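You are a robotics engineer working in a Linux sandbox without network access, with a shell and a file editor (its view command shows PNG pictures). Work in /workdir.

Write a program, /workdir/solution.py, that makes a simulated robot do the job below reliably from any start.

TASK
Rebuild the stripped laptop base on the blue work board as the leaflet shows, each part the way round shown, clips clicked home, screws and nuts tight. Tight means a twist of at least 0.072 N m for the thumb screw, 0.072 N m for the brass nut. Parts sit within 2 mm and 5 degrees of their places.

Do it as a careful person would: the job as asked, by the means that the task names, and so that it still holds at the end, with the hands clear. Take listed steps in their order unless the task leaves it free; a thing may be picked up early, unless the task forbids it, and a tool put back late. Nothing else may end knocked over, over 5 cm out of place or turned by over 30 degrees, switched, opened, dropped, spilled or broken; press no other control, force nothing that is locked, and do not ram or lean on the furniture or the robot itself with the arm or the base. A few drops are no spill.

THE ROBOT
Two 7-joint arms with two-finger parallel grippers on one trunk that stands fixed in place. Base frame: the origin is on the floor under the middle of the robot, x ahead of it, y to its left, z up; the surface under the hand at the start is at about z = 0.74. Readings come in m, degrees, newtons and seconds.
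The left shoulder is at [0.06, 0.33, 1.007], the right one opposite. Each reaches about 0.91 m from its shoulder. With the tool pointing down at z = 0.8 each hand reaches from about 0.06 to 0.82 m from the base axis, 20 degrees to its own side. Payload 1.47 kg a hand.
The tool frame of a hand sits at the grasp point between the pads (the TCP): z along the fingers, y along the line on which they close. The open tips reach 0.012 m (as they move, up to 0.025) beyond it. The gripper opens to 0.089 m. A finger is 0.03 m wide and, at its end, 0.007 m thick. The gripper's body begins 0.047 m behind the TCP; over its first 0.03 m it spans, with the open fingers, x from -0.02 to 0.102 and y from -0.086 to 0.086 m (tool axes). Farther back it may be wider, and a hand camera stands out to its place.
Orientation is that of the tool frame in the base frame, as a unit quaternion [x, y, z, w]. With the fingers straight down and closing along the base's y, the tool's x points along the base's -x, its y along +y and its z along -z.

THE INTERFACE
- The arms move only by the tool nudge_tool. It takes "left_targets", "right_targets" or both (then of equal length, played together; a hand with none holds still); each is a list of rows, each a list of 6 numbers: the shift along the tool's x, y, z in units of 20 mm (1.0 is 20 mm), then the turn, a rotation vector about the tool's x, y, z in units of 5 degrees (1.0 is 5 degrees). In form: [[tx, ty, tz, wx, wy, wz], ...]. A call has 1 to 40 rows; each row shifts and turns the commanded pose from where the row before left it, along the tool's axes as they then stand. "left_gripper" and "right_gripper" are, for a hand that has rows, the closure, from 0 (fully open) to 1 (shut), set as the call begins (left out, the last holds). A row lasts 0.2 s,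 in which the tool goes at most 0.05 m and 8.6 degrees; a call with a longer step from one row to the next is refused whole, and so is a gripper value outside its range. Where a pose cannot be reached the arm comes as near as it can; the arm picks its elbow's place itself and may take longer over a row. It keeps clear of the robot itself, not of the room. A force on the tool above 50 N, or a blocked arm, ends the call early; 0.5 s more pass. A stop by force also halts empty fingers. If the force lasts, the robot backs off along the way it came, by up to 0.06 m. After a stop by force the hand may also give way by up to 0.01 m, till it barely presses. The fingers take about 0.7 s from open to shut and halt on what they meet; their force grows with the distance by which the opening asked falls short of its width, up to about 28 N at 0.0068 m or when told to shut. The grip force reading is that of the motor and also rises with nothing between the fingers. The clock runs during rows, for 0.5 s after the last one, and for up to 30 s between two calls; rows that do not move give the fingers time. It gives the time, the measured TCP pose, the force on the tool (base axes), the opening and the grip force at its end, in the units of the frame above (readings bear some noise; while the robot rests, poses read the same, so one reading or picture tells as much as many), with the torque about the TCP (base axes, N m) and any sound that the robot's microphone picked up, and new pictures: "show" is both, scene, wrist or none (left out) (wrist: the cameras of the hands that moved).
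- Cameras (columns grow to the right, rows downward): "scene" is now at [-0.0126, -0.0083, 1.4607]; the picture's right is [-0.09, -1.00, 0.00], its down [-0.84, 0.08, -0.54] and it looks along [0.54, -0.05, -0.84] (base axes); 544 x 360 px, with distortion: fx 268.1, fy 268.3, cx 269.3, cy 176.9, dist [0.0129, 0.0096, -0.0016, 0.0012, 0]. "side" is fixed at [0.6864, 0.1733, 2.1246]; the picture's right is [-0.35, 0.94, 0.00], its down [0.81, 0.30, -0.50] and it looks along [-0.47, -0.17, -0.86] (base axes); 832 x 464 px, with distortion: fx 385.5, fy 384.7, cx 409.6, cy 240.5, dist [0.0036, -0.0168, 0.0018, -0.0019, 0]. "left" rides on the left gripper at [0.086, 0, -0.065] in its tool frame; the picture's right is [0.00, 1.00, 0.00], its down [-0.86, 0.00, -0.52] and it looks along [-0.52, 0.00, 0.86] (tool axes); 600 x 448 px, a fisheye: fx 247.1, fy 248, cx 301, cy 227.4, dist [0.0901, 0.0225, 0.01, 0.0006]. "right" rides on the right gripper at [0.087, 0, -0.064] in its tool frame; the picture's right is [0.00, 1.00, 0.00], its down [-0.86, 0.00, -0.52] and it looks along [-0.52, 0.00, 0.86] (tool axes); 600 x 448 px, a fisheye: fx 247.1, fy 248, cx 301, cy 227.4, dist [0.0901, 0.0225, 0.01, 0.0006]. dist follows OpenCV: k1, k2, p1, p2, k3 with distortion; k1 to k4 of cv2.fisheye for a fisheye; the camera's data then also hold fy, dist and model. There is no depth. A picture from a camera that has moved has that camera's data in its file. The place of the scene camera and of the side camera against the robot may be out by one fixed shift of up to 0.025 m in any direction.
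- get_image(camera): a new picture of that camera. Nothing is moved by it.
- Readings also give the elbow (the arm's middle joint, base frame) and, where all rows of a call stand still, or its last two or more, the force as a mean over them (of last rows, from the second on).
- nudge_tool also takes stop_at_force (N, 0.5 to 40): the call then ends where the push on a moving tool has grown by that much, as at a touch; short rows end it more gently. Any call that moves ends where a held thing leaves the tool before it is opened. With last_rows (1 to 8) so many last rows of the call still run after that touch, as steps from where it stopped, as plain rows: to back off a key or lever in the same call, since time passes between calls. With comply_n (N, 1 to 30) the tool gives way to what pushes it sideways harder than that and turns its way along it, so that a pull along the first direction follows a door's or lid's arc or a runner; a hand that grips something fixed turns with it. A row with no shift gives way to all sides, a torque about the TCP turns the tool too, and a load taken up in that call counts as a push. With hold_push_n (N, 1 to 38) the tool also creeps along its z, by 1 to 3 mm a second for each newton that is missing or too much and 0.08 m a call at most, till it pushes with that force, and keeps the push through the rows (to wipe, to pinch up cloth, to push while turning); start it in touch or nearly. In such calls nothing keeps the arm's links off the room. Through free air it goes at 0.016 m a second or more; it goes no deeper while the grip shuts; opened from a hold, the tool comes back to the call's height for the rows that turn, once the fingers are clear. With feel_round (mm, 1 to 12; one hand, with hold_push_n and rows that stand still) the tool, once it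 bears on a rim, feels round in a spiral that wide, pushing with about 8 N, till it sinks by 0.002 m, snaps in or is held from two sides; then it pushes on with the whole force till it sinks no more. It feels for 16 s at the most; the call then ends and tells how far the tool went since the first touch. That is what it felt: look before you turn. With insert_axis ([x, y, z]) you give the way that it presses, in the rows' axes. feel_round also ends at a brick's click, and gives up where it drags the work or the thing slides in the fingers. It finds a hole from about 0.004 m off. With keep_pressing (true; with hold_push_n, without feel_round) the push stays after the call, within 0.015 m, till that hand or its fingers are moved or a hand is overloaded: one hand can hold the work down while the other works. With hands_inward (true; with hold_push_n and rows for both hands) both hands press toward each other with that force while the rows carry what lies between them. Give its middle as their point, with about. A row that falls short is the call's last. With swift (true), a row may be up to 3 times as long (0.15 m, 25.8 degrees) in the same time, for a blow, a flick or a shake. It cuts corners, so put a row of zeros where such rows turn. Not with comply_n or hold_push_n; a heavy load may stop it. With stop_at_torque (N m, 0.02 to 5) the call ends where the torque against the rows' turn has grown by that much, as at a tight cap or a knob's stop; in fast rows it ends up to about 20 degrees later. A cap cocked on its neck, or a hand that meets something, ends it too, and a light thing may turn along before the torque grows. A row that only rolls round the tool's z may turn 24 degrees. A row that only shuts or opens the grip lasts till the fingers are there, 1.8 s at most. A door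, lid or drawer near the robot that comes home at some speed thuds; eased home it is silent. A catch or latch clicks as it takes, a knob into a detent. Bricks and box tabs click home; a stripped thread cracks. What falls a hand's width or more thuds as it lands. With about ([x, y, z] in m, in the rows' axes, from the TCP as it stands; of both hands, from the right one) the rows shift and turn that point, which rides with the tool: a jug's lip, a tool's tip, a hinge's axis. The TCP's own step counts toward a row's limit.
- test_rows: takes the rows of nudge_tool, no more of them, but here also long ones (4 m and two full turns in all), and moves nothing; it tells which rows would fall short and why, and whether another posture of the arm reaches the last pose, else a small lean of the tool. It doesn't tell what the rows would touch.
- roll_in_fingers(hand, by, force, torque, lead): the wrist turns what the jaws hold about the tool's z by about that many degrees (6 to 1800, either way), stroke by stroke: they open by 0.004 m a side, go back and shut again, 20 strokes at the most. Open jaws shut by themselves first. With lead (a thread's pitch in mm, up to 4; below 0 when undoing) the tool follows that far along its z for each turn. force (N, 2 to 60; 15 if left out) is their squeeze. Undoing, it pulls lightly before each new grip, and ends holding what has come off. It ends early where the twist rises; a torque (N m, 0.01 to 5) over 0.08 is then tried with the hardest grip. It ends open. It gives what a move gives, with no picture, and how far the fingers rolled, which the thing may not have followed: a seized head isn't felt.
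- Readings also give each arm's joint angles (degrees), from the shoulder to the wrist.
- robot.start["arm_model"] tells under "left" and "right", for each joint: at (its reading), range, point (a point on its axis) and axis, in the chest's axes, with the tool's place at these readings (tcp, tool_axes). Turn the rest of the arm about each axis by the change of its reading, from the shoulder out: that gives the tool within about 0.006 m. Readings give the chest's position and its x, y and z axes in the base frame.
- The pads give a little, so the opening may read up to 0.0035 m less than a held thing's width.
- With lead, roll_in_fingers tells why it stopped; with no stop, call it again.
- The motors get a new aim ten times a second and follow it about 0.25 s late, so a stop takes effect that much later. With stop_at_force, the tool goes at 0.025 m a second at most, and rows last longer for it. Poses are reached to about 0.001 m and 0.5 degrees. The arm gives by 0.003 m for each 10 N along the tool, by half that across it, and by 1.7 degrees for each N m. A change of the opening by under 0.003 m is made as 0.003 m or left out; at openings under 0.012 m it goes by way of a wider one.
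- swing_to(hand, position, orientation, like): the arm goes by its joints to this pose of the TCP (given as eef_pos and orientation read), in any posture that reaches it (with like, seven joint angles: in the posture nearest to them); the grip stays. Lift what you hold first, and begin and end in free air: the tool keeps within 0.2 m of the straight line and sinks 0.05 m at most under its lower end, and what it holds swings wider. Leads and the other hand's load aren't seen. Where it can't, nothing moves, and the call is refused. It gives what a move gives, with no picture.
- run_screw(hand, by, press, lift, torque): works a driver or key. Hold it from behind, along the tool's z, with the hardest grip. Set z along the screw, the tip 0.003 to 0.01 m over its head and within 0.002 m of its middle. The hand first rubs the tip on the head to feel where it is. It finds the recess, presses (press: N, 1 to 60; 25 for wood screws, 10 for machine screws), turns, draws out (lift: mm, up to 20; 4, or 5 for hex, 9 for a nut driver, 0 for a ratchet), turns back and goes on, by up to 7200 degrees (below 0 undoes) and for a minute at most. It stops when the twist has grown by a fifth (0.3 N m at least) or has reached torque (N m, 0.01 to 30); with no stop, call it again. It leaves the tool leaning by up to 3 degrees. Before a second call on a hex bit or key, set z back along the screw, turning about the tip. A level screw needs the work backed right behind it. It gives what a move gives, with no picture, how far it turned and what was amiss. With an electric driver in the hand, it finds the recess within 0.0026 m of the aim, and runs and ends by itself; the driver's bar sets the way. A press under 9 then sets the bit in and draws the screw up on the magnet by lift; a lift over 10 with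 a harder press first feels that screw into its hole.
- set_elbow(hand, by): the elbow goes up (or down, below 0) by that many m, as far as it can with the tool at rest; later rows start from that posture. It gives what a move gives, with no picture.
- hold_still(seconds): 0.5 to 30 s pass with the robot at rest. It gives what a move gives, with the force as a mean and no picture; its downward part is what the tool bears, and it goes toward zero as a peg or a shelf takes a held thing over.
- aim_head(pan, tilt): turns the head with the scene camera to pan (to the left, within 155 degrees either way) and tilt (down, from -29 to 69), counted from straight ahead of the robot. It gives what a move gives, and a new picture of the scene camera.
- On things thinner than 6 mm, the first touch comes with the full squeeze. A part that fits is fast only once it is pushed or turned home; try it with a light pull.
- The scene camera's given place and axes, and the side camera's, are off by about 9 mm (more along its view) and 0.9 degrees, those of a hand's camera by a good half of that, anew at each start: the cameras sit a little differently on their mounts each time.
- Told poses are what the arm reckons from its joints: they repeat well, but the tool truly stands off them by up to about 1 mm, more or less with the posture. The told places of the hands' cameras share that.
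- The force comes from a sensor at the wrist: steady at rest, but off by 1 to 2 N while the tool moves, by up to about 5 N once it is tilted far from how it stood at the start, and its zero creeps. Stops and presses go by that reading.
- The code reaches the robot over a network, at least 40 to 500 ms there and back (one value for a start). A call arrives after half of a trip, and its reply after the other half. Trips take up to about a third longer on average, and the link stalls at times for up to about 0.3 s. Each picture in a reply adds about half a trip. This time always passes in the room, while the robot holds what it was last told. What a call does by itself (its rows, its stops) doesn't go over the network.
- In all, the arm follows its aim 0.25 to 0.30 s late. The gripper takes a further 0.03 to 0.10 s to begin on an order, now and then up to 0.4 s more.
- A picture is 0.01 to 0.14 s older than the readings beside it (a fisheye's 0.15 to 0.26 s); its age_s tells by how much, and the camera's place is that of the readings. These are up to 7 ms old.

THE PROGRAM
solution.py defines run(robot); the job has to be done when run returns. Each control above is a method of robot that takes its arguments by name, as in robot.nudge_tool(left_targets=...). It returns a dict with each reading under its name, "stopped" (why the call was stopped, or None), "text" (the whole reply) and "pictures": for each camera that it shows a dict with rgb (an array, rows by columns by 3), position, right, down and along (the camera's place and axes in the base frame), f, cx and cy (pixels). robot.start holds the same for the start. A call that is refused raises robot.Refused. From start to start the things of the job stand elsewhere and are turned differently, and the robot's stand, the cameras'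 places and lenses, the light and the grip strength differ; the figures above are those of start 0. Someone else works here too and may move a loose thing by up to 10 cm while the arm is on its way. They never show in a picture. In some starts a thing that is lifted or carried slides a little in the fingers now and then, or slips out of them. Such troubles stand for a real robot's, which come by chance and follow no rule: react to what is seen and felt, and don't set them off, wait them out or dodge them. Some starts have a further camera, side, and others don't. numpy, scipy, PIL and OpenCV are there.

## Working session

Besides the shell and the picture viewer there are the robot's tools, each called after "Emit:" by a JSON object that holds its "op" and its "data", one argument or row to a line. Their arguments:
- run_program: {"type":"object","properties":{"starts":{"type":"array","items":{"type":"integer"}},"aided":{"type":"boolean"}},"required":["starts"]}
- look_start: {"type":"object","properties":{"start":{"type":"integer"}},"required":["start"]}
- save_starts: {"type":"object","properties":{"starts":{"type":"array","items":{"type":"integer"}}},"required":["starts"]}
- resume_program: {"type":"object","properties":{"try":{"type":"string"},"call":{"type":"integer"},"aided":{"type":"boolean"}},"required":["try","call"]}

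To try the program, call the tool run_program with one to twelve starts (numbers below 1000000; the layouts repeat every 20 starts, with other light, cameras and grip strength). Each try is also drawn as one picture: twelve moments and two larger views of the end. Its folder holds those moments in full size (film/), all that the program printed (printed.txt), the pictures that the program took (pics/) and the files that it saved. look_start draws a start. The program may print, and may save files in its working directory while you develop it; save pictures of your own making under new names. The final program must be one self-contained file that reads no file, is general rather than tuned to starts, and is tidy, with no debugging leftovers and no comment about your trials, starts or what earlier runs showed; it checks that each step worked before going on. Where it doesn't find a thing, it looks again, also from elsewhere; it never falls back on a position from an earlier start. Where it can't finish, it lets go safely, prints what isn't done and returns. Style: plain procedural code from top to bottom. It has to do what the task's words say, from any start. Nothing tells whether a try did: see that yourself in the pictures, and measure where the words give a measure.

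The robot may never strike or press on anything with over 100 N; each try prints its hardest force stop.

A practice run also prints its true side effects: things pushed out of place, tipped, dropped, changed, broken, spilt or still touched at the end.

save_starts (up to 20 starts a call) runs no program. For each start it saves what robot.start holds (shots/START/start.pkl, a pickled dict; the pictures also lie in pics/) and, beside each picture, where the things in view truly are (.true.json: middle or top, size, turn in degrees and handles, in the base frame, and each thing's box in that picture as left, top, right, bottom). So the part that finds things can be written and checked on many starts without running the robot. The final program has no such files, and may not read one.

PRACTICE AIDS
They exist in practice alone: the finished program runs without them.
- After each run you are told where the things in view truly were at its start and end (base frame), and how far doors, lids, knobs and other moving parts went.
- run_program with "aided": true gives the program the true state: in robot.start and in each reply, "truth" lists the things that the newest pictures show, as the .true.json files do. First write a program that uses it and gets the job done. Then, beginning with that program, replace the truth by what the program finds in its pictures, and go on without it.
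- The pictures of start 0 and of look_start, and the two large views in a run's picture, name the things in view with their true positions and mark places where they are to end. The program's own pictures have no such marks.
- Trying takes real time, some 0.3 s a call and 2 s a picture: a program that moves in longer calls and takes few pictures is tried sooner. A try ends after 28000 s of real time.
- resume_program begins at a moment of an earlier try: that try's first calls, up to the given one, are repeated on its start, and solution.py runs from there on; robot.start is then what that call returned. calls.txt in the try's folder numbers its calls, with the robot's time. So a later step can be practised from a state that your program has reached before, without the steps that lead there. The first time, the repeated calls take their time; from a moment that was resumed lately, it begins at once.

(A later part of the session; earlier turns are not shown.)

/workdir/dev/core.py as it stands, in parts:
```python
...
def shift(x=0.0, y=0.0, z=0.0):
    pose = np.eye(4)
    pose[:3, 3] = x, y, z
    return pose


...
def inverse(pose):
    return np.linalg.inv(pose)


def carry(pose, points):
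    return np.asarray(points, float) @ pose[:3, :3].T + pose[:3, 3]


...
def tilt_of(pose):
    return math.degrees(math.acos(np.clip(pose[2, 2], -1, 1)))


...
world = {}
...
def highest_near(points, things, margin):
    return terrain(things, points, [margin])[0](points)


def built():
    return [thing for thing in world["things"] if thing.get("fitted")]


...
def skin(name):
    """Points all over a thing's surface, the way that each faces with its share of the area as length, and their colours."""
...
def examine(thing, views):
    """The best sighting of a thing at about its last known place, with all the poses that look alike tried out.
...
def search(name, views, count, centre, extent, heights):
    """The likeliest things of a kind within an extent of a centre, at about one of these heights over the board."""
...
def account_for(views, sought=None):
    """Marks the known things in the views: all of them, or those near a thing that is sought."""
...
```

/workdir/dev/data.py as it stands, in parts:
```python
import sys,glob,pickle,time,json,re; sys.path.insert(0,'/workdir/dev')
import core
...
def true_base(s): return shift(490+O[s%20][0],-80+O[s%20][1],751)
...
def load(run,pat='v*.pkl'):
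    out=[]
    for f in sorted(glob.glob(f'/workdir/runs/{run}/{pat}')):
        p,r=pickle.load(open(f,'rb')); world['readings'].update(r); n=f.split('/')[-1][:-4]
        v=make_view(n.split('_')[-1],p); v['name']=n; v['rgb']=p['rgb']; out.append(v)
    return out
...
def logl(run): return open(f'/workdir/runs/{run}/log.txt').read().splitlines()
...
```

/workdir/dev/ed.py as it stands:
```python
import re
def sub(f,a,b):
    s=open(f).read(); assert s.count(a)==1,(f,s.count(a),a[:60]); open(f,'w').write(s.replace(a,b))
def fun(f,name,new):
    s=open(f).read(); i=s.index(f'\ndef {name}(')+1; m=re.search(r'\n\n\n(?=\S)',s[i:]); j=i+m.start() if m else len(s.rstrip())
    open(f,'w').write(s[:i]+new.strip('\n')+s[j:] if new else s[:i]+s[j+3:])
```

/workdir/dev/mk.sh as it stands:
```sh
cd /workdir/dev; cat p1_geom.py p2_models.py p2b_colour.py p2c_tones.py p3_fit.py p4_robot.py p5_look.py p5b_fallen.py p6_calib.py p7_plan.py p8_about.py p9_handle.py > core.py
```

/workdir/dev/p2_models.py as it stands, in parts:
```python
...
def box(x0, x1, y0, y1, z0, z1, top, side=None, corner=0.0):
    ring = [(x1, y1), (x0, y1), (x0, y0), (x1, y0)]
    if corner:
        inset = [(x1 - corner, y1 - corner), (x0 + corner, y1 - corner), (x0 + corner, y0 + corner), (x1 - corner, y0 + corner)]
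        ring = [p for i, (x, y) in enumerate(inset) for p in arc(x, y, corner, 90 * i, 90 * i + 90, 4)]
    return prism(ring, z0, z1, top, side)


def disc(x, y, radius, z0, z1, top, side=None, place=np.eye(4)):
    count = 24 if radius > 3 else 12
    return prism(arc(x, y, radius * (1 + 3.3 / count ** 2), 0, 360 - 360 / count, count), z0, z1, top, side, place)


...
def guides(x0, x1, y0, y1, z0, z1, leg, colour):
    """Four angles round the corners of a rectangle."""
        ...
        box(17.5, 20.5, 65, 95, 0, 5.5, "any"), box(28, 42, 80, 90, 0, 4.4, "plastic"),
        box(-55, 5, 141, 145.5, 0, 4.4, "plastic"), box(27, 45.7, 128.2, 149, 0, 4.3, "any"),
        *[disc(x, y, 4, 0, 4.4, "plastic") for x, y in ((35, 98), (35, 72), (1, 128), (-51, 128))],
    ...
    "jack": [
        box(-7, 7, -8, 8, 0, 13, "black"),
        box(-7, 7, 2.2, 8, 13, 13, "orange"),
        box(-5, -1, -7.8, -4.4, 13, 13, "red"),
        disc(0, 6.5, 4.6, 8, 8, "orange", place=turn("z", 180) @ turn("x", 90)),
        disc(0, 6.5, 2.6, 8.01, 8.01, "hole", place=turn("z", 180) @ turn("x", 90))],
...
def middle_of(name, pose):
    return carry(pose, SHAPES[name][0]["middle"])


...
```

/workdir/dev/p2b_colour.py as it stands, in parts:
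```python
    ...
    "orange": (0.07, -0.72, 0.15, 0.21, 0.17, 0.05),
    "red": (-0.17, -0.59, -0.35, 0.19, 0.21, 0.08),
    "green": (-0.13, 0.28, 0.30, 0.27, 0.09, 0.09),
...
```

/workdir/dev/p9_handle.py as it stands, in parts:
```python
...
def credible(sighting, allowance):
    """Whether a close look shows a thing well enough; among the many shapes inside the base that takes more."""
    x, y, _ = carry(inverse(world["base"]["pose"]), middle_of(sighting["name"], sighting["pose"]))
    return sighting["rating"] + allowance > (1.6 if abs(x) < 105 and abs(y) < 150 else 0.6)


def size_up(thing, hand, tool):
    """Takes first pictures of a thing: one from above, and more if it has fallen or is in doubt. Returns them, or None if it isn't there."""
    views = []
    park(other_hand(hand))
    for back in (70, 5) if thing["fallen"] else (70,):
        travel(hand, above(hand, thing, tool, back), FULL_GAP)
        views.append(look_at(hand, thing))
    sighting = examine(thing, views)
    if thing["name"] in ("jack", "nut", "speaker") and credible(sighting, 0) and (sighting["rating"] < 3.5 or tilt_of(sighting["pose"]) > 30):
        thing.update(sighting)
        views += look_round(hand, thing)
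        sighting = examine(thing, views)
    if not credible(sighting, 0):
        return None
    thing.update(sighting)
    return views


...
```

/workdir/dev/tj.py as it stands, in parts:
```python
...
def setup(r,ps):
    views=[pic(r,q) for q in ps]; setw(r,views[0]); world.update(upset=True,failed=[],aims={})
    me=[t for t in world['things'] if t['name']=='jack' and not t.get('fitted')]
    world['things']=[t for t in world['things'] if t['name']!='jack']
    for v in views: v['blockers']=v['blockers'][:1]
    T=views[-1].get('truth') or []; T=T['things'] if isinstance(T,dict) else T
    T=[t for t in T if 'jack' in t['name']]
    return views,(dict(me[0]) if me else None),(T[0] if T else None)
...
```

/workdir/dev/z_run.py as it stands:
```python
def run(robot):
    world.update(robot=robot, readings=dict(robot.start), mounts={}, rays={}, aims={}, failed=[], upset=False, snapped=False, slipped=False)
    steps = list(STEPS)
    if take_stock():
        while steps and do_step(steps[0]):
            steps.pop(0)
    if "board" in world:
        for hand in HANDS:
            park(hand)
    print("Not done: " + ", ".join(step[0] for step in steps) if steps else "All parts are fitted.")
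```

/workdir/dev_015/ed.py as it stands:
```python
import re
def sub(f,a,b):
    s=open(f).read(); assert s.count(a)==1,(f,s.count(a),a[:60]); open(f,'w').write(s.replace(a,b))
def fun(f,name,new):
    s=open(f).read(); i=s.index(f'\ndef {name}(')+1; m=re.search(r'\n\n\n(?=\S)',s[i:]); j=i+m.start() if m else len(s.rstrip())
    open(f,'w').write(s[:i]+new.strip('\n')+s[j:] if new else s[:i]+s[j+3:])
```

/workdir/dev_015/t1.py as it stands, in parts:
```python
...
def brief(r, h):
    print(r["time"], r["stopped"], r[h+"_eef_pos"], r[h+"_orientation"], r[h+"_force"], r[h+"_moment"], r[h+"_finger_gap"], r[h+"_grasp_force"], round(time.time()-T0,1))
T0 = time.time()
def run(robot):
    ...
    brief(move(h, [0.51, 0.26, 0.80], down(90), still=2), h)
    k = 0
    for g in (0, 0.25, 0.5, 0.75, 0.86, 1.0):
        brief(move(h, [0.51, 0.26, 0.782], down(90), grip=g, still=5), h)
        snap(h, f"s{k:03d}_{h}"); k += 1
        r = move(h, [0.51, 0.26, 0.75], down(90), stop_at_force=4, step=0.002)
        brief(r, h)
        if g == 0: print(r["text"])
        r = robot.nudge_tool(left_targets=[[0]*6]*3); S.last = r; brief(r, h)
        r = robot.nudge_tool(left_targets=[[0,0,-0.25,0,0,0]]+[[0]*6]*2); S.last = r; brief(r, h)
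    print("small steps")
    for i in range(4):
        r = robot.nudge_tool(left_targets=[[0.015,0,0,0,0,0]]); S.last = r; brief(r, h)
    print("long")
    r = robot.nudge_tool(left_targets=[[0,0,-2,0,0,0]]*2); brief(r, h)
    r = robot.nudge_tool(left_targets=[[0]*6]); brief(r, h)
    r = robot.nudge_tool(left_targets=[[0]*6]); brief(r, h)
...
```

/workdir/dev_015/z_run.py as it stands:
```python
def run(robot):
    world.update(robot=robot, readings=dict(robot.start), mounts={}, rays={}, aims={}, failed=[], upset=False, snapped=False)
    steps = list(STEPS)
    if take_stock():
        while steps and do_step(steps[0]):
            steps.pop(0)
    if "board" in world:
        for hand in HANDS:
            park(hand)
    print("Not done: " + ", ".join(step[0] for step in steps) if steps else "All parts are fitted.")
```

```bash
cd /workdir/dev; cp -r /workdir/dev /workdir/dev_017; python - <<'E'
from ed import *
sub('p2b_colour.py','''    "red": (''','''    "amber": (-0.50, -0.62, 0.12, 0.60, 0.20, 0.05),
    "jet": (-1.15, 0.18, 0.00, 0.55, 0.15, 0.04),
    "red": (''')
s=open('p2_models.py').read(); print(re.search(r'def box\(.*?\n\n\n',s,re.S)[0])
sub('p2_models.py','box(-7, 7, -8, 8, 0, 13, "black"),','box(-7, 7, -8, 8, 0, 13, "black", "jet"),')
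sub('p2_models.py','disc(0, 6.5, 4.6, 8, 8, "orange"','disc(0, 6.5, 4.4, 8, 8, "amber"')
sub('p2_models.py',''' box(27, 45.7, 128.2, 149, 0, 4.3, "any"),''',''' box(27, 45.7, 128.2, 149, 0, 0, "any"), *guides(29, 43.7, 130.2, 147, 0, 4.3, 9, "any"),''')
E
sh mk.sh; cat > tj2.py <<'E'
import sys
sys.path.insert(0,sys.argv[1]); import core
from tj import *
cases=[]
for d in sorted(glob.glob('/workdir/runs/01[4567]_*')):
    r=d.split('/')[-1]
    try: L=logl(r)
    except Exception: continue
    for l in L:
        m=re.match(r'\s*\d+ p(\d+)\s+\S+ examined jack (2) (\S+) \S+ \[\[(.*?)\]',l)
        if m: cases.append((r,int(m[1]),np.array(m[4].split(),float)))
seen=[]; n=0
for r,p,pos in cases:
    k=pickle.load(open(f'/workdir/runs/{r}/p{p:03d}.pkl','rb')); T=k.get('truth') or []; T=T['things'] if isinstance(T,dict) else T
    T=[t for t in T if 'jack' in t['name']]
    if not T: continue
    c=np.array(T[0]['centre'])*1000
    if math.dist(c[:2],pos[:2])>25 or sum(q==r and math.dist(c,e)<2 for q,e in seen)>=1: continue
    x,y,_=carry(inverse(true_base(int(r[-3:]))),c); inb=abs(x)<110 and abs(y)<155
    if not inb and (len(seen)%2): seen.append((r,c)); continue
    seen.append((r,c))
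    try: views,me,T=setup(r,(p-1,p))
    except Exception: continue
    for t in world['things']:
        if t['name']=='base': t.pop('solids',None)
    q=c+np.random.default_rng(p).normal(0,3,3); q[2]=highest_near(q[None],built(),2)[0]+2
    thing={'name':'jack','pose':shift(*q-skin('jack')[0].mean(0)*[1,1,0]),'fallen':True,'rating':2}; world['things'].append(thing); account_for(views,thing)
    b=examine(thing,views); e=math.dist(middle_of('jack',b['pose']),c); t=abs(tilt_of(b['pose'])-T['tilt'])
    print(f"{r[1:3]}.{r[-3:]}p{p}{'B' if inb else ''} T{T['tilt']} {'ok' if e<3 and t<10 else 'BAD%.0f/%.0f'%(e,t)} {b['rating']:.1f};",end=' ',flush=True)
E
cp tj2.py ../dev_017/; sed -i "s#sys.path.insert(0,'/workdir/dev')#pass#" ../dev_017/data.py; (cd ../dev_017; timeout 570 python tj2.py /workdir/dev_017 > o0.txt 2>&1) & timeout 570 python tj2.py /workdir/dev > o1.txt 2>&1; wait; cat ../dev_017/o0.txt; echo; echo; cat o1.txt
```

```text
def box(x0, x1, y0, y1, z0, z1, top, side=None, corner=0.0):
    ring = [(x1, y1), (x0, y1), (x0, y0), (x1, y0)]
    if corner:
        inset = [(x1 - corner, y1 - corner), (x0 + corner, y1 - corner), (x0 + corner, y0 + corner), (x1 - corner, y0 + corner)]
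        ring = [p for i, (x, y) in enumerate(inset) for p in arc(x, y, corner, 90 * i, 90 * i + 90, 4)]
    return prism(ring, z0, z1, top, side)



14.124p144 T0 ok 4.8; 14.129p34 T0 ok 4.2; 14.135p64 T0 ok 3.5; 15.128p124 T0 ok 4.3; 15.128p127B T0 ok 3.4; 15.135p44 T0 ok 4.9; 15.135p89 T0 ok 4.3; 16.122p121 T0 ok 4.8; 17.140p85 T0 ok 4.2; 17.144p83 T0 ok 4.7; 17.147p80 T90 ok 4.7; 17.147p97 T0 ok 4.8; 17.148p88B T0 BAD5/30 2.0; 17.152p84 T0 ok 4.3; 17.154p78 T0 ok 4.2; 17.154p86B T20 BAD6/12 1.9; 17.155p84 T0 ok 4.8; 17.158p81 T90 ok 5.2; 

14.124p144 T0 ok 4.8; 14.129p34 T0 ok 4.5; 14.135p64 T0 ok 3.5; 15.128p124 T0 ok 4.4; 15.128p127B T0 ok 3.6; 15.135p44 T0 ok 4.8; 15.135p89 T0 ok 4.4; 16.122p121 T0 ok 4.8; 17.140p85 T0 ok 4.4; 17.144p83 T0 ok 4.9; 17.147p80 T90 ok 4.9; 17.147p97 T0 ok 4.8; 17.148p88B T0 ok 2.2; 17.152p84 T0 ok 4.3; 17.154p78 T0 ok 4.4; 17.154p86B T20 ok 2.4; 17.155p84 T0 ok 4.7; 17.158p81 T90 ok 5.7; 
```

```bash
cd /workdir/dev; python - <<'E'
from ed import *
sub('p9_handle.py','''        sighting = examine(thing, views)
    if not credible(sighting, 0):
        return None''','''        sighting = examine(thing, views)
    if not credible(sighting, 0.8 * (len(views) > 2)):
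        return None''')
E
cat > rp.py <<'E'
from data import *
def replies(r):
    out={}
    for blk in open(f'/workdir/runs/{r}/replies.txt').read().split('\n#'):
        m=re.match(r'#?(\d+) (\w+) (.*)',blk)
        d={'control':m[2],'args':m[3],'text':blk}
        for k,v in re.findall(r'^((?:left|right)_[\w ]+|time): (.*)$',blk,re.M):
            try: d[k]=np.array(eval(v))
            except Exception: pass
        out[int(m[1])]=d
    return out
E
cat > t.py <<'E'
from rp import *
for s in (140,142,144,145,147,148,149,152,155,156,158):
    r=f'017_start{s}'; R=replies(r); out=[]; off=0
    for l in logl(r):
        w=l.split()
        if w[3]=='sweep': off=float(w[4]); out.append('|'); base=None
        if w[3] in('edge','back'):
            d=R[int(w[0])]; h='left' if 'left_targets' in d['args'] else 'right'
            x=Rotation.from_quat(d[h+'_orientation']).as_matrix()[:,0]
            if w[3]=='back': base=d; continue
            f=d[h+'_force']-base[h+'_force']; m=d[h+'_moment']-base[h+'_moment']
            t=(m+np.cross(off/1000*x,f))[2]
            out.append(f"{100*t:.0f}{'*' if 'torque grew' in d['text'] else ''}")
    print(s,' '.join(out[:48]))
E
python t.py; grep -A22 -E "^#(330|350) " ../runs/017_start156/replies.txt | grep -v -E "left_|chest|head|elbow|joint" | cut -c1-200 | head -22
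```

```text
140 | -1 2 1 3 -2 2 -1 2 1 3 -1 2 -2* 4 -2* 4 3 3 9 0* 4 -1* -3* 1*
142 | 0 1 -2 -1 -0 4* 2 1 -1 0 -3 0 1 1 | 2
144 | -1 1 1 0 1 -0 -0 -1 -1 1 -0 -1 -1 2 3 6 -4* 2 4 -2* -5* 4 -5* -2* -5*
145 | 1 -0 -1 -3 1 -1 -0 2 -3 0 -2 -3 3 6 2 6 2 3 7 2 2 1 -2 -5* -2 4 -2 -3 2 1 0 2 1 3 | 0 3 4 3 6 4 6 6 8 7 9 6
147 | 3 -1 1 1 -1 1 1 -1 -0 -1 -0 -2 -3* -2* 1* -2* -0*
148 | -1 0 -1 0 -0 -1 -2 1 0 -1 | 3* -2* -1* 2 0* -3* 0*
149 | 1 1 -1 -1 -1 1 2 3 2 0 2 4 9 -0* -2* -0 -1 5 2 | -1* 2 -4* -0* -2*
152 | -1 -1 -1 -0 -0 -0 2 -0 4 -2 -2 4 6 -1* 1 1 0* -2* 1 4* -1* -2*
155 | 1 0 -2 -0 4 -2 0 3 2 0 1 2 -1 -1 -2 3 -3* 0* -4*
156 | 1 1 1 1 0 -0 6 1 3 2 2 -0 4 10 4 1 3 2 4 1 3 2 4 4 5 9 4 4 6 11 4 2 10 8 | 1 -2 0 -3 1 5 -1 0 3 4 4 7
158 | 0 1 -1 1 -1 0 -1 -2 -0 -0 -0 5 2 -2* -3* 4 -2* -1* 0 -2* -2* -2*
#330 nudge_tool {'right_gripper': 0.954954954954955, 'stop_at_torque': 0.12, 'right_targets': 14}
time: 736.9
right_eef_pos: [0.5232, -0.0653, 0.7909]
right_orientation: [-0.576, 0.818, 0.002, 0.001]
right_force: [1.2, 0.2, -0.3]
right_moment: [-0.04, 0.12, 0.0]
right_finger_gap: 0.0123
right_grasp_force: 18.4
#331 nudge_tool {'right_gripper': 0.8141891891891891, 'right_targets': 14}
--
#350 nudge_tool {'right_gripper': 0.954954954954955, 'stop_at_torque': 0.09, 'right_targets': 14}
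time: 814.2
right_eef_pos: [0.5232, -0.0662, 0.7909]
right_orientation: [-0.576, 0.817, -0.001, -0.001]
right_force: [0.4, 0.6, -0.3]
right_moment: [-0.05, -0.01, 0.08]
right_finger_gap: 0.0123
right_grasp_force: 19.0
#351 nudge_tool {'right_gripper': 0.8141891891891891, 'right_targets': 14}
```

```bash
cd /workdir/dev; wc -c p*.py z_run.py core.py; cat p9_handle.py
```

```text
  2915 p1_geom.py
 12507 p2_models.py
  1902 p2b_colour.py
  1494 p2c_tones.py
  8689 p3_fit.py
  8888 p4_robot.py
 26582 p5_look.py
     0 p5b_fallen.py
  1768 p6_calib.py
 15926 p7_plan.py
 13730 p8_about.py
 29489 p9_handle.py
   446 z_run.py
123869 core.py
248205 total
# ---------------------------------------------------------------- taking things

def look_at(hand, thing):
    return account_for([look(hand)], thing)[0]


def above(hand, thing, tool, back=70):
    """A pose with the camera close over a thing, or less far back, and the wrist turned as nearly as can be like the given tool's."""
    height = max(corners_of(SHAPES[thing["name"]], thing["pose"])[:, 2].max(), level_of_board() + 15) + 42
    over = shift(*centre_of(thing)[:2], height) @ turn("z", yaw_of(tool @ DOWN)) @ DOWN
    poses = {angle: over @ turn("z", angle) @ shift(-back, 0, 0) for angle in range(-120, 121, 30)}

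    def cost(angle):
        pose = poses[angle]
        return math.dist(pose[:3, 3], within_reach(hand, pose)[:3, 3]) + abs(angle) / 3 + 5 * max(abs(wrist_angle(hand, pose) - 180) - 168, 0)

    return clear_of_things(within_reach(hand, poses[min(poses, key=cost)]), FULL_GAP, 10)


def look_round(hand, thing):
    """Pictures of a small thing from all sides."""
    views, wrists = [], (35, 130, 230, 325)
    for wrist in wrists if present_wrist_angle(hand) < 180 else wrists[::-1]:
        pose = upright(hand, middle_of(thing["name"], thing["pose"]) + [0, 0, 48], wrist)
        travel(hand, clear_of_things(within_reach(hand, pose), FULL_GAP, 12), height=62)
        views.append(look_at(hand, thing))
    return views


def credible(sighting, allowance):
    """Whether a close look shows a thing well enough; among the many shapes inside the base that takes more."""
    x, y, _ = carry(inverse(world["base"]["pose"]), middle_of(sighting["name"], sighting["pose"]))
    return sighting["rating"] + allowance > (1.6 if abs(x) < 105 and abs(y) < 150 else 0.6)


def size_up(thing, hand, tool):
    """Takes first pictures of a thing: one from above, and more if it has fallen or is in doubt. Returns them, or None if it isn't there."""
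    views = []
    park(other_hand(hand))
    for back in (70, 5) if thing["fallen"] else (70,):
        travel(hand, above(hand, thing, tool, back), FULL_GAP)
        views.append(look_at(hand, thing))
    sighting = examine(thing, views)
    if thing["name"] in ("jack", "nut", "speaker") and credible(sighting, 0) and (sighting["rating"] < 3.5 or tilt_of(sighting["pose"]) > 30):
        thing.update(sighting)
        views += look_round(hand, thing)
        sighting = examine(thing, views)
    if not credible(sighting, 0.8 * (len(views) > 2)):
        return None
    thing.update(sighting)
    return views


def stand_over(thing, seat, hand, views):
    """Brings a hand right over a thing, with a look at each stop. Returns the plan, or None if the thing isn't there any more."""
    name = thing["name"]
    for moves in range(4):
        plan = plan_grasp(thing, seat, [hand])
        if plan is None:
            return None
        ready = clear_of_things(plan["tool"] @ shift(0, 0, -22), plan["gap"] + 25, 4)
        note("plan", plan["hand"], plan["purpose"], plan["held"], plan["gap"], plan["cost"], plan["grounded"], plan["crowded"])
        if moves and close(ready, tool_pose(hand), 8, 12):
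            break
        travel(hand, ready, min(plan["gap"] + 25, FULL_GAP), height=62)
        if moves < 3:
            views.append(look_at(hand, thing))
            sighting = examine(thing, views)
            if not credible(sighting, 0.8) or agreement_with(name, sighting["pose"], views[-1]) < 0.25 and not thing.get("doubted"):
                return None
            thing.update(sighting)
    move({hand: [ready @ shift(0, 0, 3)]}, {hand: plan["gap"]}, stride=4, rest=1)
    return plan


def approach(thing, seat):
    """Looks closely at a thing till the better hand stands right over it, ready to take it. Returns the plan, or None."""
    hand = min(HANDS, key=lambda hand: strain(hand, upright(hand, centre_of(thing), 180)))
    plan = plan_grasp(thing, seat, HANDS)
    for doubted in (False, True):
        hand, tool = (plan["hand"], plan["tool"]) if plan else (hand, upright(hand, centre_of(thing), 180))
        views = size_up(thing, hand, tool)
        if views is None:
            return None
        plan = plan_grasp(thing, seat, HANDS)
        mine = plan if plan is None or plan["hand"] == hand else plan_grasp(thing, seat, [hand])
        if plan and (doubted or mine["cost"] < plan["cost"] + 10):
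            thing["doubted"] = doubted
            if ready := stand_over(thing, seat, hand, views):
                return ready
        note("AGAIN")
        thing["fallen"] = True
    return None


def holds(plan):
    return max(plan["width"] - 3, 0.8) < gap_of(plan["hand"]) < plan["width"] + 2 and not world["slipped"]


def seen_in_hand(thing, grip, view):
    """The pose in the tool's frame at which a view shows a held thing, and how well it agrees."""
    view = {**view, "blockers": view["blockers"][:1]}
    pose, agreement = fit(SHAPES[thing["name"]], view["tool"] @ grip, [view], [2, 0.5, 1.5, 1, 3, 1], (6, 3, 2, 1.5), view["tool"])
    return inverse(view["tool"]) @ pose, agreement


def surface_of(thing, grip, view):
    """Points on a held thing, in its own frame, and the tones that a view shows there."""
    pose = view["tool"] @ grip
    rows, columns, _, distances = covered(SHAPES[thing["name"]], pose, view, 2, view["blockers"][:1])
    points = carry(view["pose"], world["rays"][view["camera"]][rows, columns] * distances[:, None])
    return carry(inverse(pose), points), view["tones"][rows, columns]


def unlikeness(surface, grip, view):
    """How little a view shows a held thing's surface where a grip puts it: from 0, just alike, to 1, unrelated."""
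    points = carry(view["tool"] @ grip, surface[0])
    seen = in_sight(view, points)
    if seen.sum() < 0.3 * len(seen) + 5:
        return 1.0
    now, before = sample(view["tones"], project(view, points[seen])[None])[0], surface[1][seen]
    return 1 - float(unit((now - now.mean(0)).ravel()) @ unit((before - before.mean(0)).ravel()))


def lower_round(thing, plan):
    """Lowers the open fingers round a thing. Tells whether they got there.

    Beside a thing that is thin or low they feel for the ground, and beside the heat sink's pipe for its plate."""
    beyond = 4 if thing["name"] == "heat sink" else 2.5 * plan["grounded"]
    short = advance(plan["hand"], plan["tool"] @ shift(0, 0, beyond), 4, 4) - beyond
    note("down", short, (inverse(plan["tool"]) @ tool_pose(plan["hand"]))[:3, 3], gap_of(plan["hand"]), reading(plan["hand"], "force"))
    arrived = short < max(beyond - 0.5, 2)
    if arrived and beyond and short > 0.7 - beyond:
        plan["tool"] = plan["tool"] @ shift(0, 0, -short)
    return arrived


def shut(thing, plan):
    """Shuts the fingers on a thing; on the ground they press down meanwhile, so that they don't ride up over its edge."""
    hand, start, presses = plan["hand"], aim_of(plan["hand"]), plan["grounded"] and thing["name"] in LIGHTLY_HELD
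    world["slipped"] = False
    if presses:
        move({hand: [pushed(hand, start, DEV.get("preload", 1.5))]})
        note("preload", DEV.get("preload"), reading(hand, "force"))
    for squeeze in DEV.get("squeezes", (2, 8)) if thing["name"] in LIGHTLY_HELD else (8,):
        set_gap(hand, max(plan["width"] - squeeze, 0))
    if presses:
        note("pinched", gap_of(hand), (tool_pose(hand) - start)[:3, 3], reading(hand, "force"))
        move({hand: [start]})


def take(thing, plan):
    """Takes hold of a thing, and notes how it sits in the hand. Tells whether it holds."""
    hand = plan["hand"]
    if lower_round(thing, plan):
        shut(thing, plan)
        error = inverse(tool_pose(hand)) @ plan["tool"]
        note("shut", error, gap_of(hand), reading(hand, "force"), reading(hand, "grasp_force"))
        if holds(plan):
            view = look(hand)
            plan["grip"] = shift(error[0, 3], 0, error[2, 3]) @ turn("y", rotation_of(error)[1]) @ inverse(plan["held"])
            plan["seen"] = seen_in_hand(thing, plan["grip"], view)[0]
            plan["surface"] = surface_of(thing, plan["seen"], view)
            note("in hand", (plan["seen"] - plan["grip"])[:3, 3], rotation_of(plan["seen"] @ inverse(plan["grip"])))
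            thing.update(pose=plan["pose"], guessed=False, fumbles=0)
            world["snapped"] = False
            return True
        set_gap(hand, plan["gap"])
    world["failed"].append((plan["tool"], plan["gap"]))
    thing.update(misses=thing["misses"] + (0.3 if thing["rating"] > 3 else 1), fumbles=thing["fumbles"] + 1, fallen=True)
    world["upset"] = True
    withdraw(hand, 30)
    return False


def drag(thing, hand):
    """Drags a thing that the fingers can't get round a little way, under their tips."""
    tool, way = plan_drag(thing, hand)
    travel(hand, clear_of_things(tool @ shift(0, 0, -8), 0, 2), 0, height=62)
    if move({hand: [tool @ shift(0, 0, 6)]}, stride=2, stop_at_force=3)["stopped"]:
        start = pushed(hand, aim_of(hand), 1.5)
        move({hand: [start]})
        note("drag", (start - tool)[2, 3], way, reading(hand, "force"))
        move({hand: [shift(*way) @ start]}, stride=2, hold_push_n=5, stop_at_force=14)
        note("dragged", (aim_of(hand) - start)[:3, 3], reading(hand, "force"))
        thing["pose"] = shift(*(aim_of(hand) - start)[:3, 3] / 2) @ thing["pose"]
    thing.update(fumbles=0, fallen=True)
    world["failed"] = [(tool, 0)]
    withdraw(hand, 30)


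def still_held(thing, plan):
    """Notes where a held thing now is, or where it was lost. Tells whether it is still in the hand."""
    thing["pose"] = tool_pose(plan["hand"]) @ plan["grip"]
    if not holds(plan):
        note("LOST", thing["name"], thing["pose"], gap_of(plan["hand"]))
        thing["lost"] = world["upset"] = True
    return holds(plan)


def bring(thing, plan, pose):
    """Carries a held thing to a pose of the tool or just above it, or lets it go if it is fast. Tells whether it is still held."""
    hand = plan["hand"]
    if move({hand: [aim_of(hand) @ shift(0, 0, -12)]}, stride=4, stop_at_force=12)["stopped"] and holds(plan):
        note("FAST", reading(hand, "force"))
        thing.update(misses=thing["misses"] + 1, fast=True)
        release(plan)
        return False
    if still_held(thing, plan):
        travel(hand, pose, load=(thing, plan))
    return still_held(thing, plan)


def release(plan):
    set_gap(plan["hand"], min(plan["width"] + 4.5, FULL_GAP))
    withdraw(plan["hand"], 24, 2)


def lay_down(thing, plan, seat):
    """Lays a held thing on a free part of the board. A flat one that is held on edge is leaned, so that it topples face up."""
    name, hand = thing["name"], plan["hand"]
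    place = free_place(thing, hand, seat)
    lying = laid_flat(name, upright(hand, place, 100 if present_wrist_angle(hand) < 180 else 260) @ plan["grip"])
    if abs(lying[2, 2]) < 0.5 and np.ptp(corners_of(SHAPES[name])[:, 2]) <= OFFERED + 3:
        lying = spin(20 * np.cross(lying[:3, 2], [0, 0, 1])) @ lying
    lying = shift(*(place - middle_of(name, lying))[:2], place[2] - corners_of(SHAPES[name], lying)[:, 2].min()) @ lying
    pose = lying @ inverse(plan["grip"])
    if bring(thing, plan, shift(0, 0, 14) @ pose):
        height = corners_of(SHAPES[name], thing["pose"])[:, 2].min() - place[2]
        move({hand: [shift(0, 0, -height - 0.5) @ aim_of(hand)]}, stride=3, stop_at_force=4)
        note("laid", (tool_pose(hand) - pose)[:3, 3], reading(hand, "force"))
        if still_held(thing, plan):
            thing["fallen"] = True
            release(plan)


def hand_over(thing, plan, seat):
    """Turns a held thing's top toward the other hand, which takes it from there. Returns that hand's plan, or None."""
    name, giver, taker = thing["name"], plan["hand"], other_hand(plan["hand"])
    inverted = plan["grip"][2, 2] > 0.5
    beside = min((on_board(-30, y, 72) for y in (235, -235)), key=lambda point: abs(point[1]))
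    place, yaw, lean, across = ([430, 0, level_of_board() + 190], 90, 90, [1, 0, 0]) if inverted else (beside, -90, -35, [0, 0, -1])
    if not bring(thing, plan, shift(*place) @ turn("z", yaw * side_of(giver)) @ DOWN @ turn("y", lean)):
        return None
    held = frame([0, 0, 0], [0, 0, -1], plan["grip"][:3, :3].T @ across)
    corners = corners_of(SHAPES[name], inverse(held))
    top = corners[corners[:, 2] < corners[:, 2].min() + TAKEN]
    width, views, (x, y, _) = np.ptp(top[:, 1]), [], (top.min(0) + top.max(0)) / 2
    if np.ptp(corners[:, 2]) < OFFERED:
        x = 2 * x - (inverse(held) @ plan["held"])[0, 3]
    held = held @ shift(x, y, top[:, 2].min() + TAKEN - tip_length(width - 1))
    posture = [15, 14, 0, 140, 98, 85, -154] if inverted else [40, 35, -25, 105, 85, 60, -130]
    swing(taker, thing["pose"] @ held @ shift(-45, 0, -90), posture)
    for x, z in ((-45, -30), (0, -22)):
        travel(taker, thing["pose"] @ held @ shift(x, 0, z), min(width + 33, FULL_GAP))
        views.append(look(taker))
        thing["pose"], agreement = fit(SHAPES[name], thing["pose"], views, [3, 3, 3, 1, 1, 0.01], (9, 5, 3, 1.5), thing["pose"],
                                       [(fingers(gap_of(giver), 0.6), tool_pose(giver))])
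        note("offered", (inverse(tool_pose(giver)) @ thing["pose"] - plan["grip"])[:3, 3], agreement, inverse(thing["pose"] @ held) @ tool_pose(taker))
    direct = name in THREADED and best_turn(name, taker, seat, held, 315)[0] < 25
    taking = {"hand": taker, "pose": thing["pose"], "held": held, "tool": thing["pose"] @ held, "width": width, "gap": width + 8,
              "grounded": False, "purpose": "put" if direct else "move"}
    move({taker: [taking["tool"] @ shift(0, 0, -15)]}, {taker: taking["gap"]}, stride=4, rest=1)
    if agreement > 0.25 and holds(plan) and not (name == "screw" and shows_other_end(thing["pose"], views)) and take(thing, taking):
        set_gap(giver, min(plan["width"] + 10, FULL_GAP))
        aside = shift(*-10 * thing["pose"][:3, 2]) @ aim_of(giver)
        move({giver: [aside, aside @ shift(0, 0, -50)]}, stride=15)
        park(giver)
        unwind(taker)
        thing["upended"] = False
        return taking
    park(taker)
    lay_down(thing, plan, seat)
    return None


# ---------------------------------------------------------------- fitting parts

def refit_host(step, views, extra=()):
    """Fits the base or the mainboard to views from near a seat, and lets all that is fitted follow."""
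    host = host_of(step)
    blockers = [(SHAPES[t["name"]], t["pose"]) for t in built() if t is not host and t is not world["base"]]
    pose, agreement = fit(SHAPES[host["name"]], host["pose"], views, [2, 2, 0.6, 0.15, 0.15, 0.6], (6, 3, 2, 1.5), blockers=blockers + list(extra))
    note("host", host["name"], (pose @ shift(*step[2]))[:3, 3] - seat_of(step)[:3, 3], rotation_of(inverse(host["pose"]) @ pose), agreement)
    if agreement > 0.3:
        change = pose @ inverse(host["pose"])
        for thing in built():
            thing["pose"] = change @ thing["pose"]


def follow_slip(thing, plan, view, afresh):
    """Corrects the grip for any slide since the thing was taken; afresh, it goes by this view alone."""
    unmoved = unlikeness(plan["surface"], plan["seen"], view)
    if unmoved > 0.08:
        slides = [seen_in_hand(thing, shift(x, 0, z) @ plan["seen"], view)[0] for x, z in ((0, 0), (0, 3), (0, 6), (0, 9), (5, 0), (-5, 0))]
        seen = min(slides, key=lambda slide: unlikeness(plan["surface"], slide, view))
        note("slip", unmoved, unlikeness(plan["surface"], seen, view), (seen - plan["seen"])[:3, 3], rotation_of(seen @ inverse(plan["seen"])))
        if unlikeness(plan["surface"], seen, view) < 0.6 * unmoved:
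            plan.update(grip=seen @ inverse(plan["seen"]) @ plan["grip"], seen=seen)
    if afresh:
        seen, agreement = seen_in_hand(thing, plan["seen"], view)
        note("afresh", (seen - plan["grip"])[:3, 3], rotation_of(seen @ inverse(plan["grip"])), agreement)
        if agreement > 0.3:
            plan["grip"] = seen


def start_thread(hand):
    """Turns a screw or nut that stands on its thread by most of a turn. Tells whether it then holds against a light pull."""
    start = aim_of(hand)
    down = pushed(hand, start, 2.5)
    play({hand: [start] + [down @ turn("z", angle) for angle in np.arange(0, present_wrist_angle(hand) - 40, 15)]}, stop_at_torque=0.15)
    note("turned", inverse(start) @ tool_pose(hand), reading(hand, "force"), reading(hand, "moment"))
    end = shift(*(start - down)[:3, 3]) @ aim_of(hand)
    move({hand: [end @ shift(0, 0, -2.5)]}, stride=2.5, rest=2)
    pull = -reading(hand, "force")[2]
    note("pulled", inverse(start) @ tool_pose(hand), reading(hand, "force"))
    move({hand: [end]})
    return pull > 1.2


def put(thing, step, plan):
    """Brings a held part on to its seat and lets it go there. Tells whether it did."""
    name, hand = thing["name"], plan["hand"]
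    entry, force, landing = ENTRIES[name]
    wrist = 315 if name in THREADED else present_wrist_angle(hand)
    turned = turn("z", best_turn(name, hand, seat_of(step), inverse(plan["grip"]), wrist)[1])

    def goal(height):
        return shift(0, 0, height) @ seat_of(step) @ turned @ inverse(plan["grip"])

    def offset():
        return inverse(seat_of(step) @ turned) @ tool_pose(hand) @ plan["grip"]

    for attempt in range(2):
        if not bring(thing, plan, within_reach(hand, goal(entry + 9) @ shift(-50, 0, 0))):
            return False
        views = [look(hand)]
        move({hand: skimming(goal(entry + 7), thing, plan) + [goal(entry + 7)]}, stride=25, rest=2)
        if not still_held(thing, plan):
            return False
        views.append(look(hand))
        follow_slip(thing, plan, views[-1], attempt > 0 or name == "mainboard")
        for view in views:
            view["blockers"].append((SHAPES[name], view["tool"] @ plan["grip"]))
        refit_host(step, views)
        move({hand: [goal(entry + 3), goal(-4)]}, stride=1.5, stop_at_force=force)
        note("touch", offset(), reading(hand, "force"), reading(hand, "moment"), gap_of(hand))
        if offset()[2, 3] > landing and holds(plan) and name not in LIGHTLY_HELD:
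            stay(hand, 3, hold_push_n=force + 1, feel_round=2.5)
            note("felt", offset(), reading(hand, "force"))
            stay(hand, 3, hold_push_n=1)
            note("eased", offset(), reading(hand, "force"))
        landed = offset()[2, 3] <= landing or world["snapped"]
        thing["fast"] = name in THREADED and landed and holds(plan) and start_thread(hand)
        if not holds(plan) or landed and (name != "nut" or thing["fast"]):
            release(plan)
            thing["pose"] = seat_of(step) @ turned
            return True
    thing["upended"] = name == "nut" and landed
    lay_down(thing, plan, seat_of(step))
    return False


def seated(thing, step, height=None):
    """Whether a part lies in its seat, or so near that pressing or screwing brings it home."""
    name, error = thing["name"], inverse(seat_of(step)) @ thing["pose"]
    twist = 0 if name in ROUND else wrap(yaw_of(error), 180 if name in TURNS else 360)
    height = height or (4.5 if name in THREADED else 3.5 if name in PRESSES else 2)
    return (math.hypot(*error[:2, 3]) <= (2 if name in CLIPPED else 1.6) and -3 < error[2, 3] <= height
            and abs(twist) <= 3.5 and tilt_of(error) <= 7)


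def inspect(thing, step, hand):
    """Looks from two sides at a part under the hand, and notes its pose. Tells whether the pictures show it clearly."""
    name, views = thing["name"], [look_at(hand, thing)]
    travel(hand, above(hand, thing, upright(hand, thing["pose"][:3, 3], easy_wrist(hand))), FULL_GAP, height=62)
    views.append(look_at(hand, thing))
    refit_host(step, views, [(SHAPES[name], thing["pose"])])
    sighting = rated(name, thing["pose"], views, [2, 2, 2, 2, 2, 3], (8, 4, 2, 1.5))
    note("CHECK", name, inverse(seat_of(step)) @ sighting["pose"], sighting["agreement"], sighting["rating"], true_place(name, sighting["pose"]))
    if sighting["agreement"] < 0.3 or sighting["rating"] < 1 or reversed_in(name, sighting["pose"], views):
        return False
    thing["pose"] = sighting["pose"]
    return True


def over_seat(step, hand, bearing, gap, height):
    """The pose with the fingertips at a height over a seat and closing along a bearing, the easier way round."""
    poses = [seat_of(step) @ shift(0, 0, height + tip_length(gap)) @ turn("z", bearing + 90 + flip) @ DOWN for flip in (0, 180)]
    return min(poses, key=lambda pose: effort(hand, pose))


def press(step, hand, stages):
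    """Presses a part down with the fingertips, harder at each stage of force and stride, till it snaps in."""
    bearing, gap, top = PRESSES[step[0]]
    pose = over_seat(step, hand, bearing, gap, top)
    start = pushed(hand, pose, -4)
    travel(hand, start @ shift(0, 0, -6), gap, 3, 62)
    for force, stride in stages:
        if not world["snapped"]:
            move({hand: [start, pushed(hand, pose, 36)]}, stride=stride, stop_at_force=force)
            note("pressed", force, (tool_pose(hand) - pose)[:3, 3], reading(hand, "force"))
    withdraw(hand, 24, 2)


def run_down(hand, point, strokes):
    """Turns a screw or nut between the fingertips by long strokes of the wrist, till it resists. Returns how far."""
    turned = 0
    for _ in range(strokes):
        roll(hand, point, 310, 19)
        reply = roll(hand, point, 50, 10, stop_at_torque=0.1)
        note("stroke", present_wrist_angle(hand), tool_pose(hand)[:3, 3] - point, gap_of(hand), reading(hand, "force"), reading(hand, "moment"))
        turned += 310 - present_wrist_angle(hand)
        if reply["stopped"] or gap_of(hand) < 10.6:
            break
    return turned


def set_round_head(hand, point, wrist, gap, offset=0):
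    """Lowers the open fingertips round a screw or nut till they nearly touch what stands beside it. Returns the point reached."""
    travel(hand, upright(hand, point + [0, 0, 18], wrist) @ shift(offset, 0, 0), gap, 3, 62)
    touched = move({hand: [upright(hand, point - [0, 0, 2], wrist) @ shift(offset, 0, 0)]}, stride=2, stop_at_force=3)["stopped"]
    note("set", touched, tool_pose(hand)[2, 3] - point[2], reading(hand, "force"), reading(hand, "joint angles"))
    return np.r_[point[:2], max(tool_pose(hand)[2, 3] + 0.8, point[2] + 0.2) if touched else point[2] + 1]


def free_sweep(hand, point):
    """The offset and the wrist angles of the longest stroke round a point that the edges of the fingertips have room for."""
    wrists, sweeps = np.arange(40, 321, 3), []
    for offset in (9, -9):
        tips = np.array([carry(upright(hand, point, wrist) @ shift(offset, 0, 0), finger_points(10, 16.5, 0)) for wrist in wrists])
        free = (highest_near(tips, built(), 1) < tips[..., 2] + 0.8).all(1)
        sweeps += [(offset, part) for part in np.split(np.where(free, wrists, 0), np.flatnonzero(np.diff(free)) + 1) if part[0]]
    return max(sweeps, key=lambda sweep: len(sweep[1]), default=(9, wrists[:1]))


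def tighten_by_edges(step, hand):
    """Tightens a screw that has a tall neighbour, by short strokes with the edges of the fingertips. Tells whether it is tight."""
    point, stops = seat_of(step)[:3, 3] + [0, 0, 5 + tip_length(12)], 0
    offset, wrists = free_sweep(hand, point)
    wrists = wrists[:32]
    note("sweep", offset, wrists[0], wrists[-1])
    point = set_round_head(hand, point, np.median(wrists), 16.5, offset)
    for torque in [0.12] * 22 + [0.09] * 12:
        roll(hand, point, wrists[-1], 16.5, offset)
        world["aims"].pop(hand)
        note("back", present_wrist_angle(hand), reading(hand, "force"), reading(hand, "moment"))
        stopped = "torque grew" in roll(hand, point, wrists[0], 4, offset, stop_at_torque=torque)["text"]
        note("edge", wrists[-1] - present_wrist_angle(hand), (tool_pose(hand) @ shift(-offset, 0, 0))[:3, 3] - point, gap_of(hand), reading(hand, "force"), reading(hand, "moment"))
        stops = stops + 1 if stopped and (not stops or wrists[-1] - present_wrist_angle(hand) < 40) else 0
        if stops == 3 or gap_of(hand) < 10.6:
            break
    return stops == 3


def tighten_by_rolling(hand, point):
    """Turns a screw or nut till it is tight, and tries that once more from another side. Tells whether it is.

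    If it resists too soon, the fingertips may have caught on something beside it, and they go a little higher."""
    turned, stops, doubts = 0, 0, 2
    for wrist in (200, 150) * 3:
        if not stops:
            turned += run_down(hand, point, 8 if turned < 700 else 2)
        roll(hand, point, wrist, 19)
        text = ask("roll_in_fingers", hand=hand, by=120, force=25, torque=0.12, lead=0.05)["text"]
        note("rolled", turned, tool_pose(hand)[:3, 3] - point, gap_of(hand), reading(hand, "force"), reading(hand, "joint angles"))
        rolled = re.search(r"fingers rolled: (-?[\d.]+)", text)
        stops = (2 if stops and float(rolled[1]) < 30 else 1) if rolled and "twist" in text else 0
        if stops and turned < 700 and doubts:
            point, stops, doubts = point + [0, 0, 0.4], 0, doubts - 1
        if stops == 2 or "nothing" in text:
            break
    return stops == 2


def tighten(step, hand):
    """Screws home a screw or nut that stands on its thread. Tells whether it is tight."""
    seat = seat_of(step)
    swept = carry(seat, [(*point, 0) for radius in (12, 18, 24) for point in arc(0, 0, radius, 0, 355, 72)])
    height = max(heights_under(swept, built()).max() - seat[2, 3], 4)
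    point = set_round_head(hand, seat[:3, 3] + [0, 0, height + tip_length(12)], easy_wrist(hand), 19)
    if height > 6.6 or DEV.get("edge"):
        run_down(hand, point, DEV.get("edge", 3))
        let_go_of_head(hand)
        tight = tighten_by_edges(step, hand)
    else:
        tight = tighten_by_rolling(hand, point)
    let_go_of_head(hand)
    measure_by_rolling(hand, point, height)
    return tight


def let_go_of_head(hand):
    set_gap(hand, 16.5)
    withdraw(hand, 20)


def secure(thing, step, hand):
    """Looks whether a part is in its seat, and presses or screws it home. Tells whether it is home."""
    name, fast = thing["name"], thing.pop("fast", False)
    if not (fast and name in THREADED or inspect(thing, step, hand) and seated(thing, step)):
        return False
    if name in THREADED:
        return tighten(step, hand) or tighten(step, hand)
    if name in CLIPPED:
        if not world["snapped"]:
            press(step, hand, ((26, 3), (38, 2), (40, 4)))
        thing["loose_in_seat"] = not (world["snapped"] or fast and seated(thing, step, 1))
    elif name in PRESSES and not seated(thing, step, 1):
        press(step, hand, ((8, 2),))
        thing["loose_in_seat"] = not (inspect(thing, step, hand) and seated(thing, step, 1.6))
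    return not thing.get("loose_in_seat")


def in_seat(thing, step):
    """Whether a part that is found at its seat needs no more than pressing or screwing home."""
    loose = thing.pop("loose_in_seat", False)
    thing["fast"] = thing.get("fast") and math.dist(thing["pose"][:2, 3], seat_of(step)[:2, 3]) < 5
    return thing["fast"] or seated(thing, step) and not loose


def next_part(step, leads):
    """The loose part for a step: the nearest to its seat, unless that has often been missed. None if there is none.

    While fewer parts of the kind are known than are needed, it takes up one of the leads."""
    def loose():
        return [thing for thing in world["things"] if thing["name"] == step[0] and not thing.get("fitted")]

    needed = sum(later[0] == step[0] for later in STEPS[STEPS.index(step):])
    if sum(thing["misses"] < 3 for thing in loose()) < needed:
        world["things"] += [{**lead, "guessed": True, "fallen": True} for lead in itertools.islice(leads, 1)]
    return min(loose(), key=lambda thing: math.dist(thing["pose"][:2, 3], seat_of(step)[:2, 3]) + 1000 * (thing["misses"] // 3), default=None)


def move_part(thing, step, plan):
    """Takes a part, and puts it on its seat or where it is better had. Returns the hand that seated it, or None."""
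    if thing["name"] in DRAGGED and thing["rating"] > 2.5 and thing["fumbles"] >= 2 - plan["crowded"]:
        drag(thing, plan["hand"])
        return None
    if not take(thing, plan):
        return None
    if plan["purpose"] == "hand over":
        plan = hand_over(thing, plan, seat_of(step))
    if plan and plan["purpose"] == "move":
        lay_down(thing, plan, seat_of(step))
    elif plan and put(thing, step, plan):
        return plan["hand"]
    return None


def do_step(step):
    """Finds a part and fits it, beginning anew from wherever it lies if something goes wrong. Tells whether it did."""
    name, before = step[0], overview(min(HANDS, key=lambda hand: math.dist(tool_pose(hand)[:3, 3], on_board(0, 0, 0))))
    leads = look_for(name, seat_of(step)[:3, 3], before)
    world.update(snapped=False, upset=False, failed=[])
    for _ in range(30):
        thing = next_part(step, leads)
        if thing is None:
            return False
        plan = approach(thing, seat_of(step))
        hand = plan and (plan["hand"] if in_seat(thing, step) else move_part(thing, step, plan))
        if hand and secure(thing, step, hand):
            thing["fitted"] = True
            return True
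        if plan is None or thing.get("lost"):
            world["things"] = all_but(thing)
            if not thing.get("guessed"):
                leads = look_for(name, centre_of(thing), before)
        thing["fallen"] = True
    return False
```

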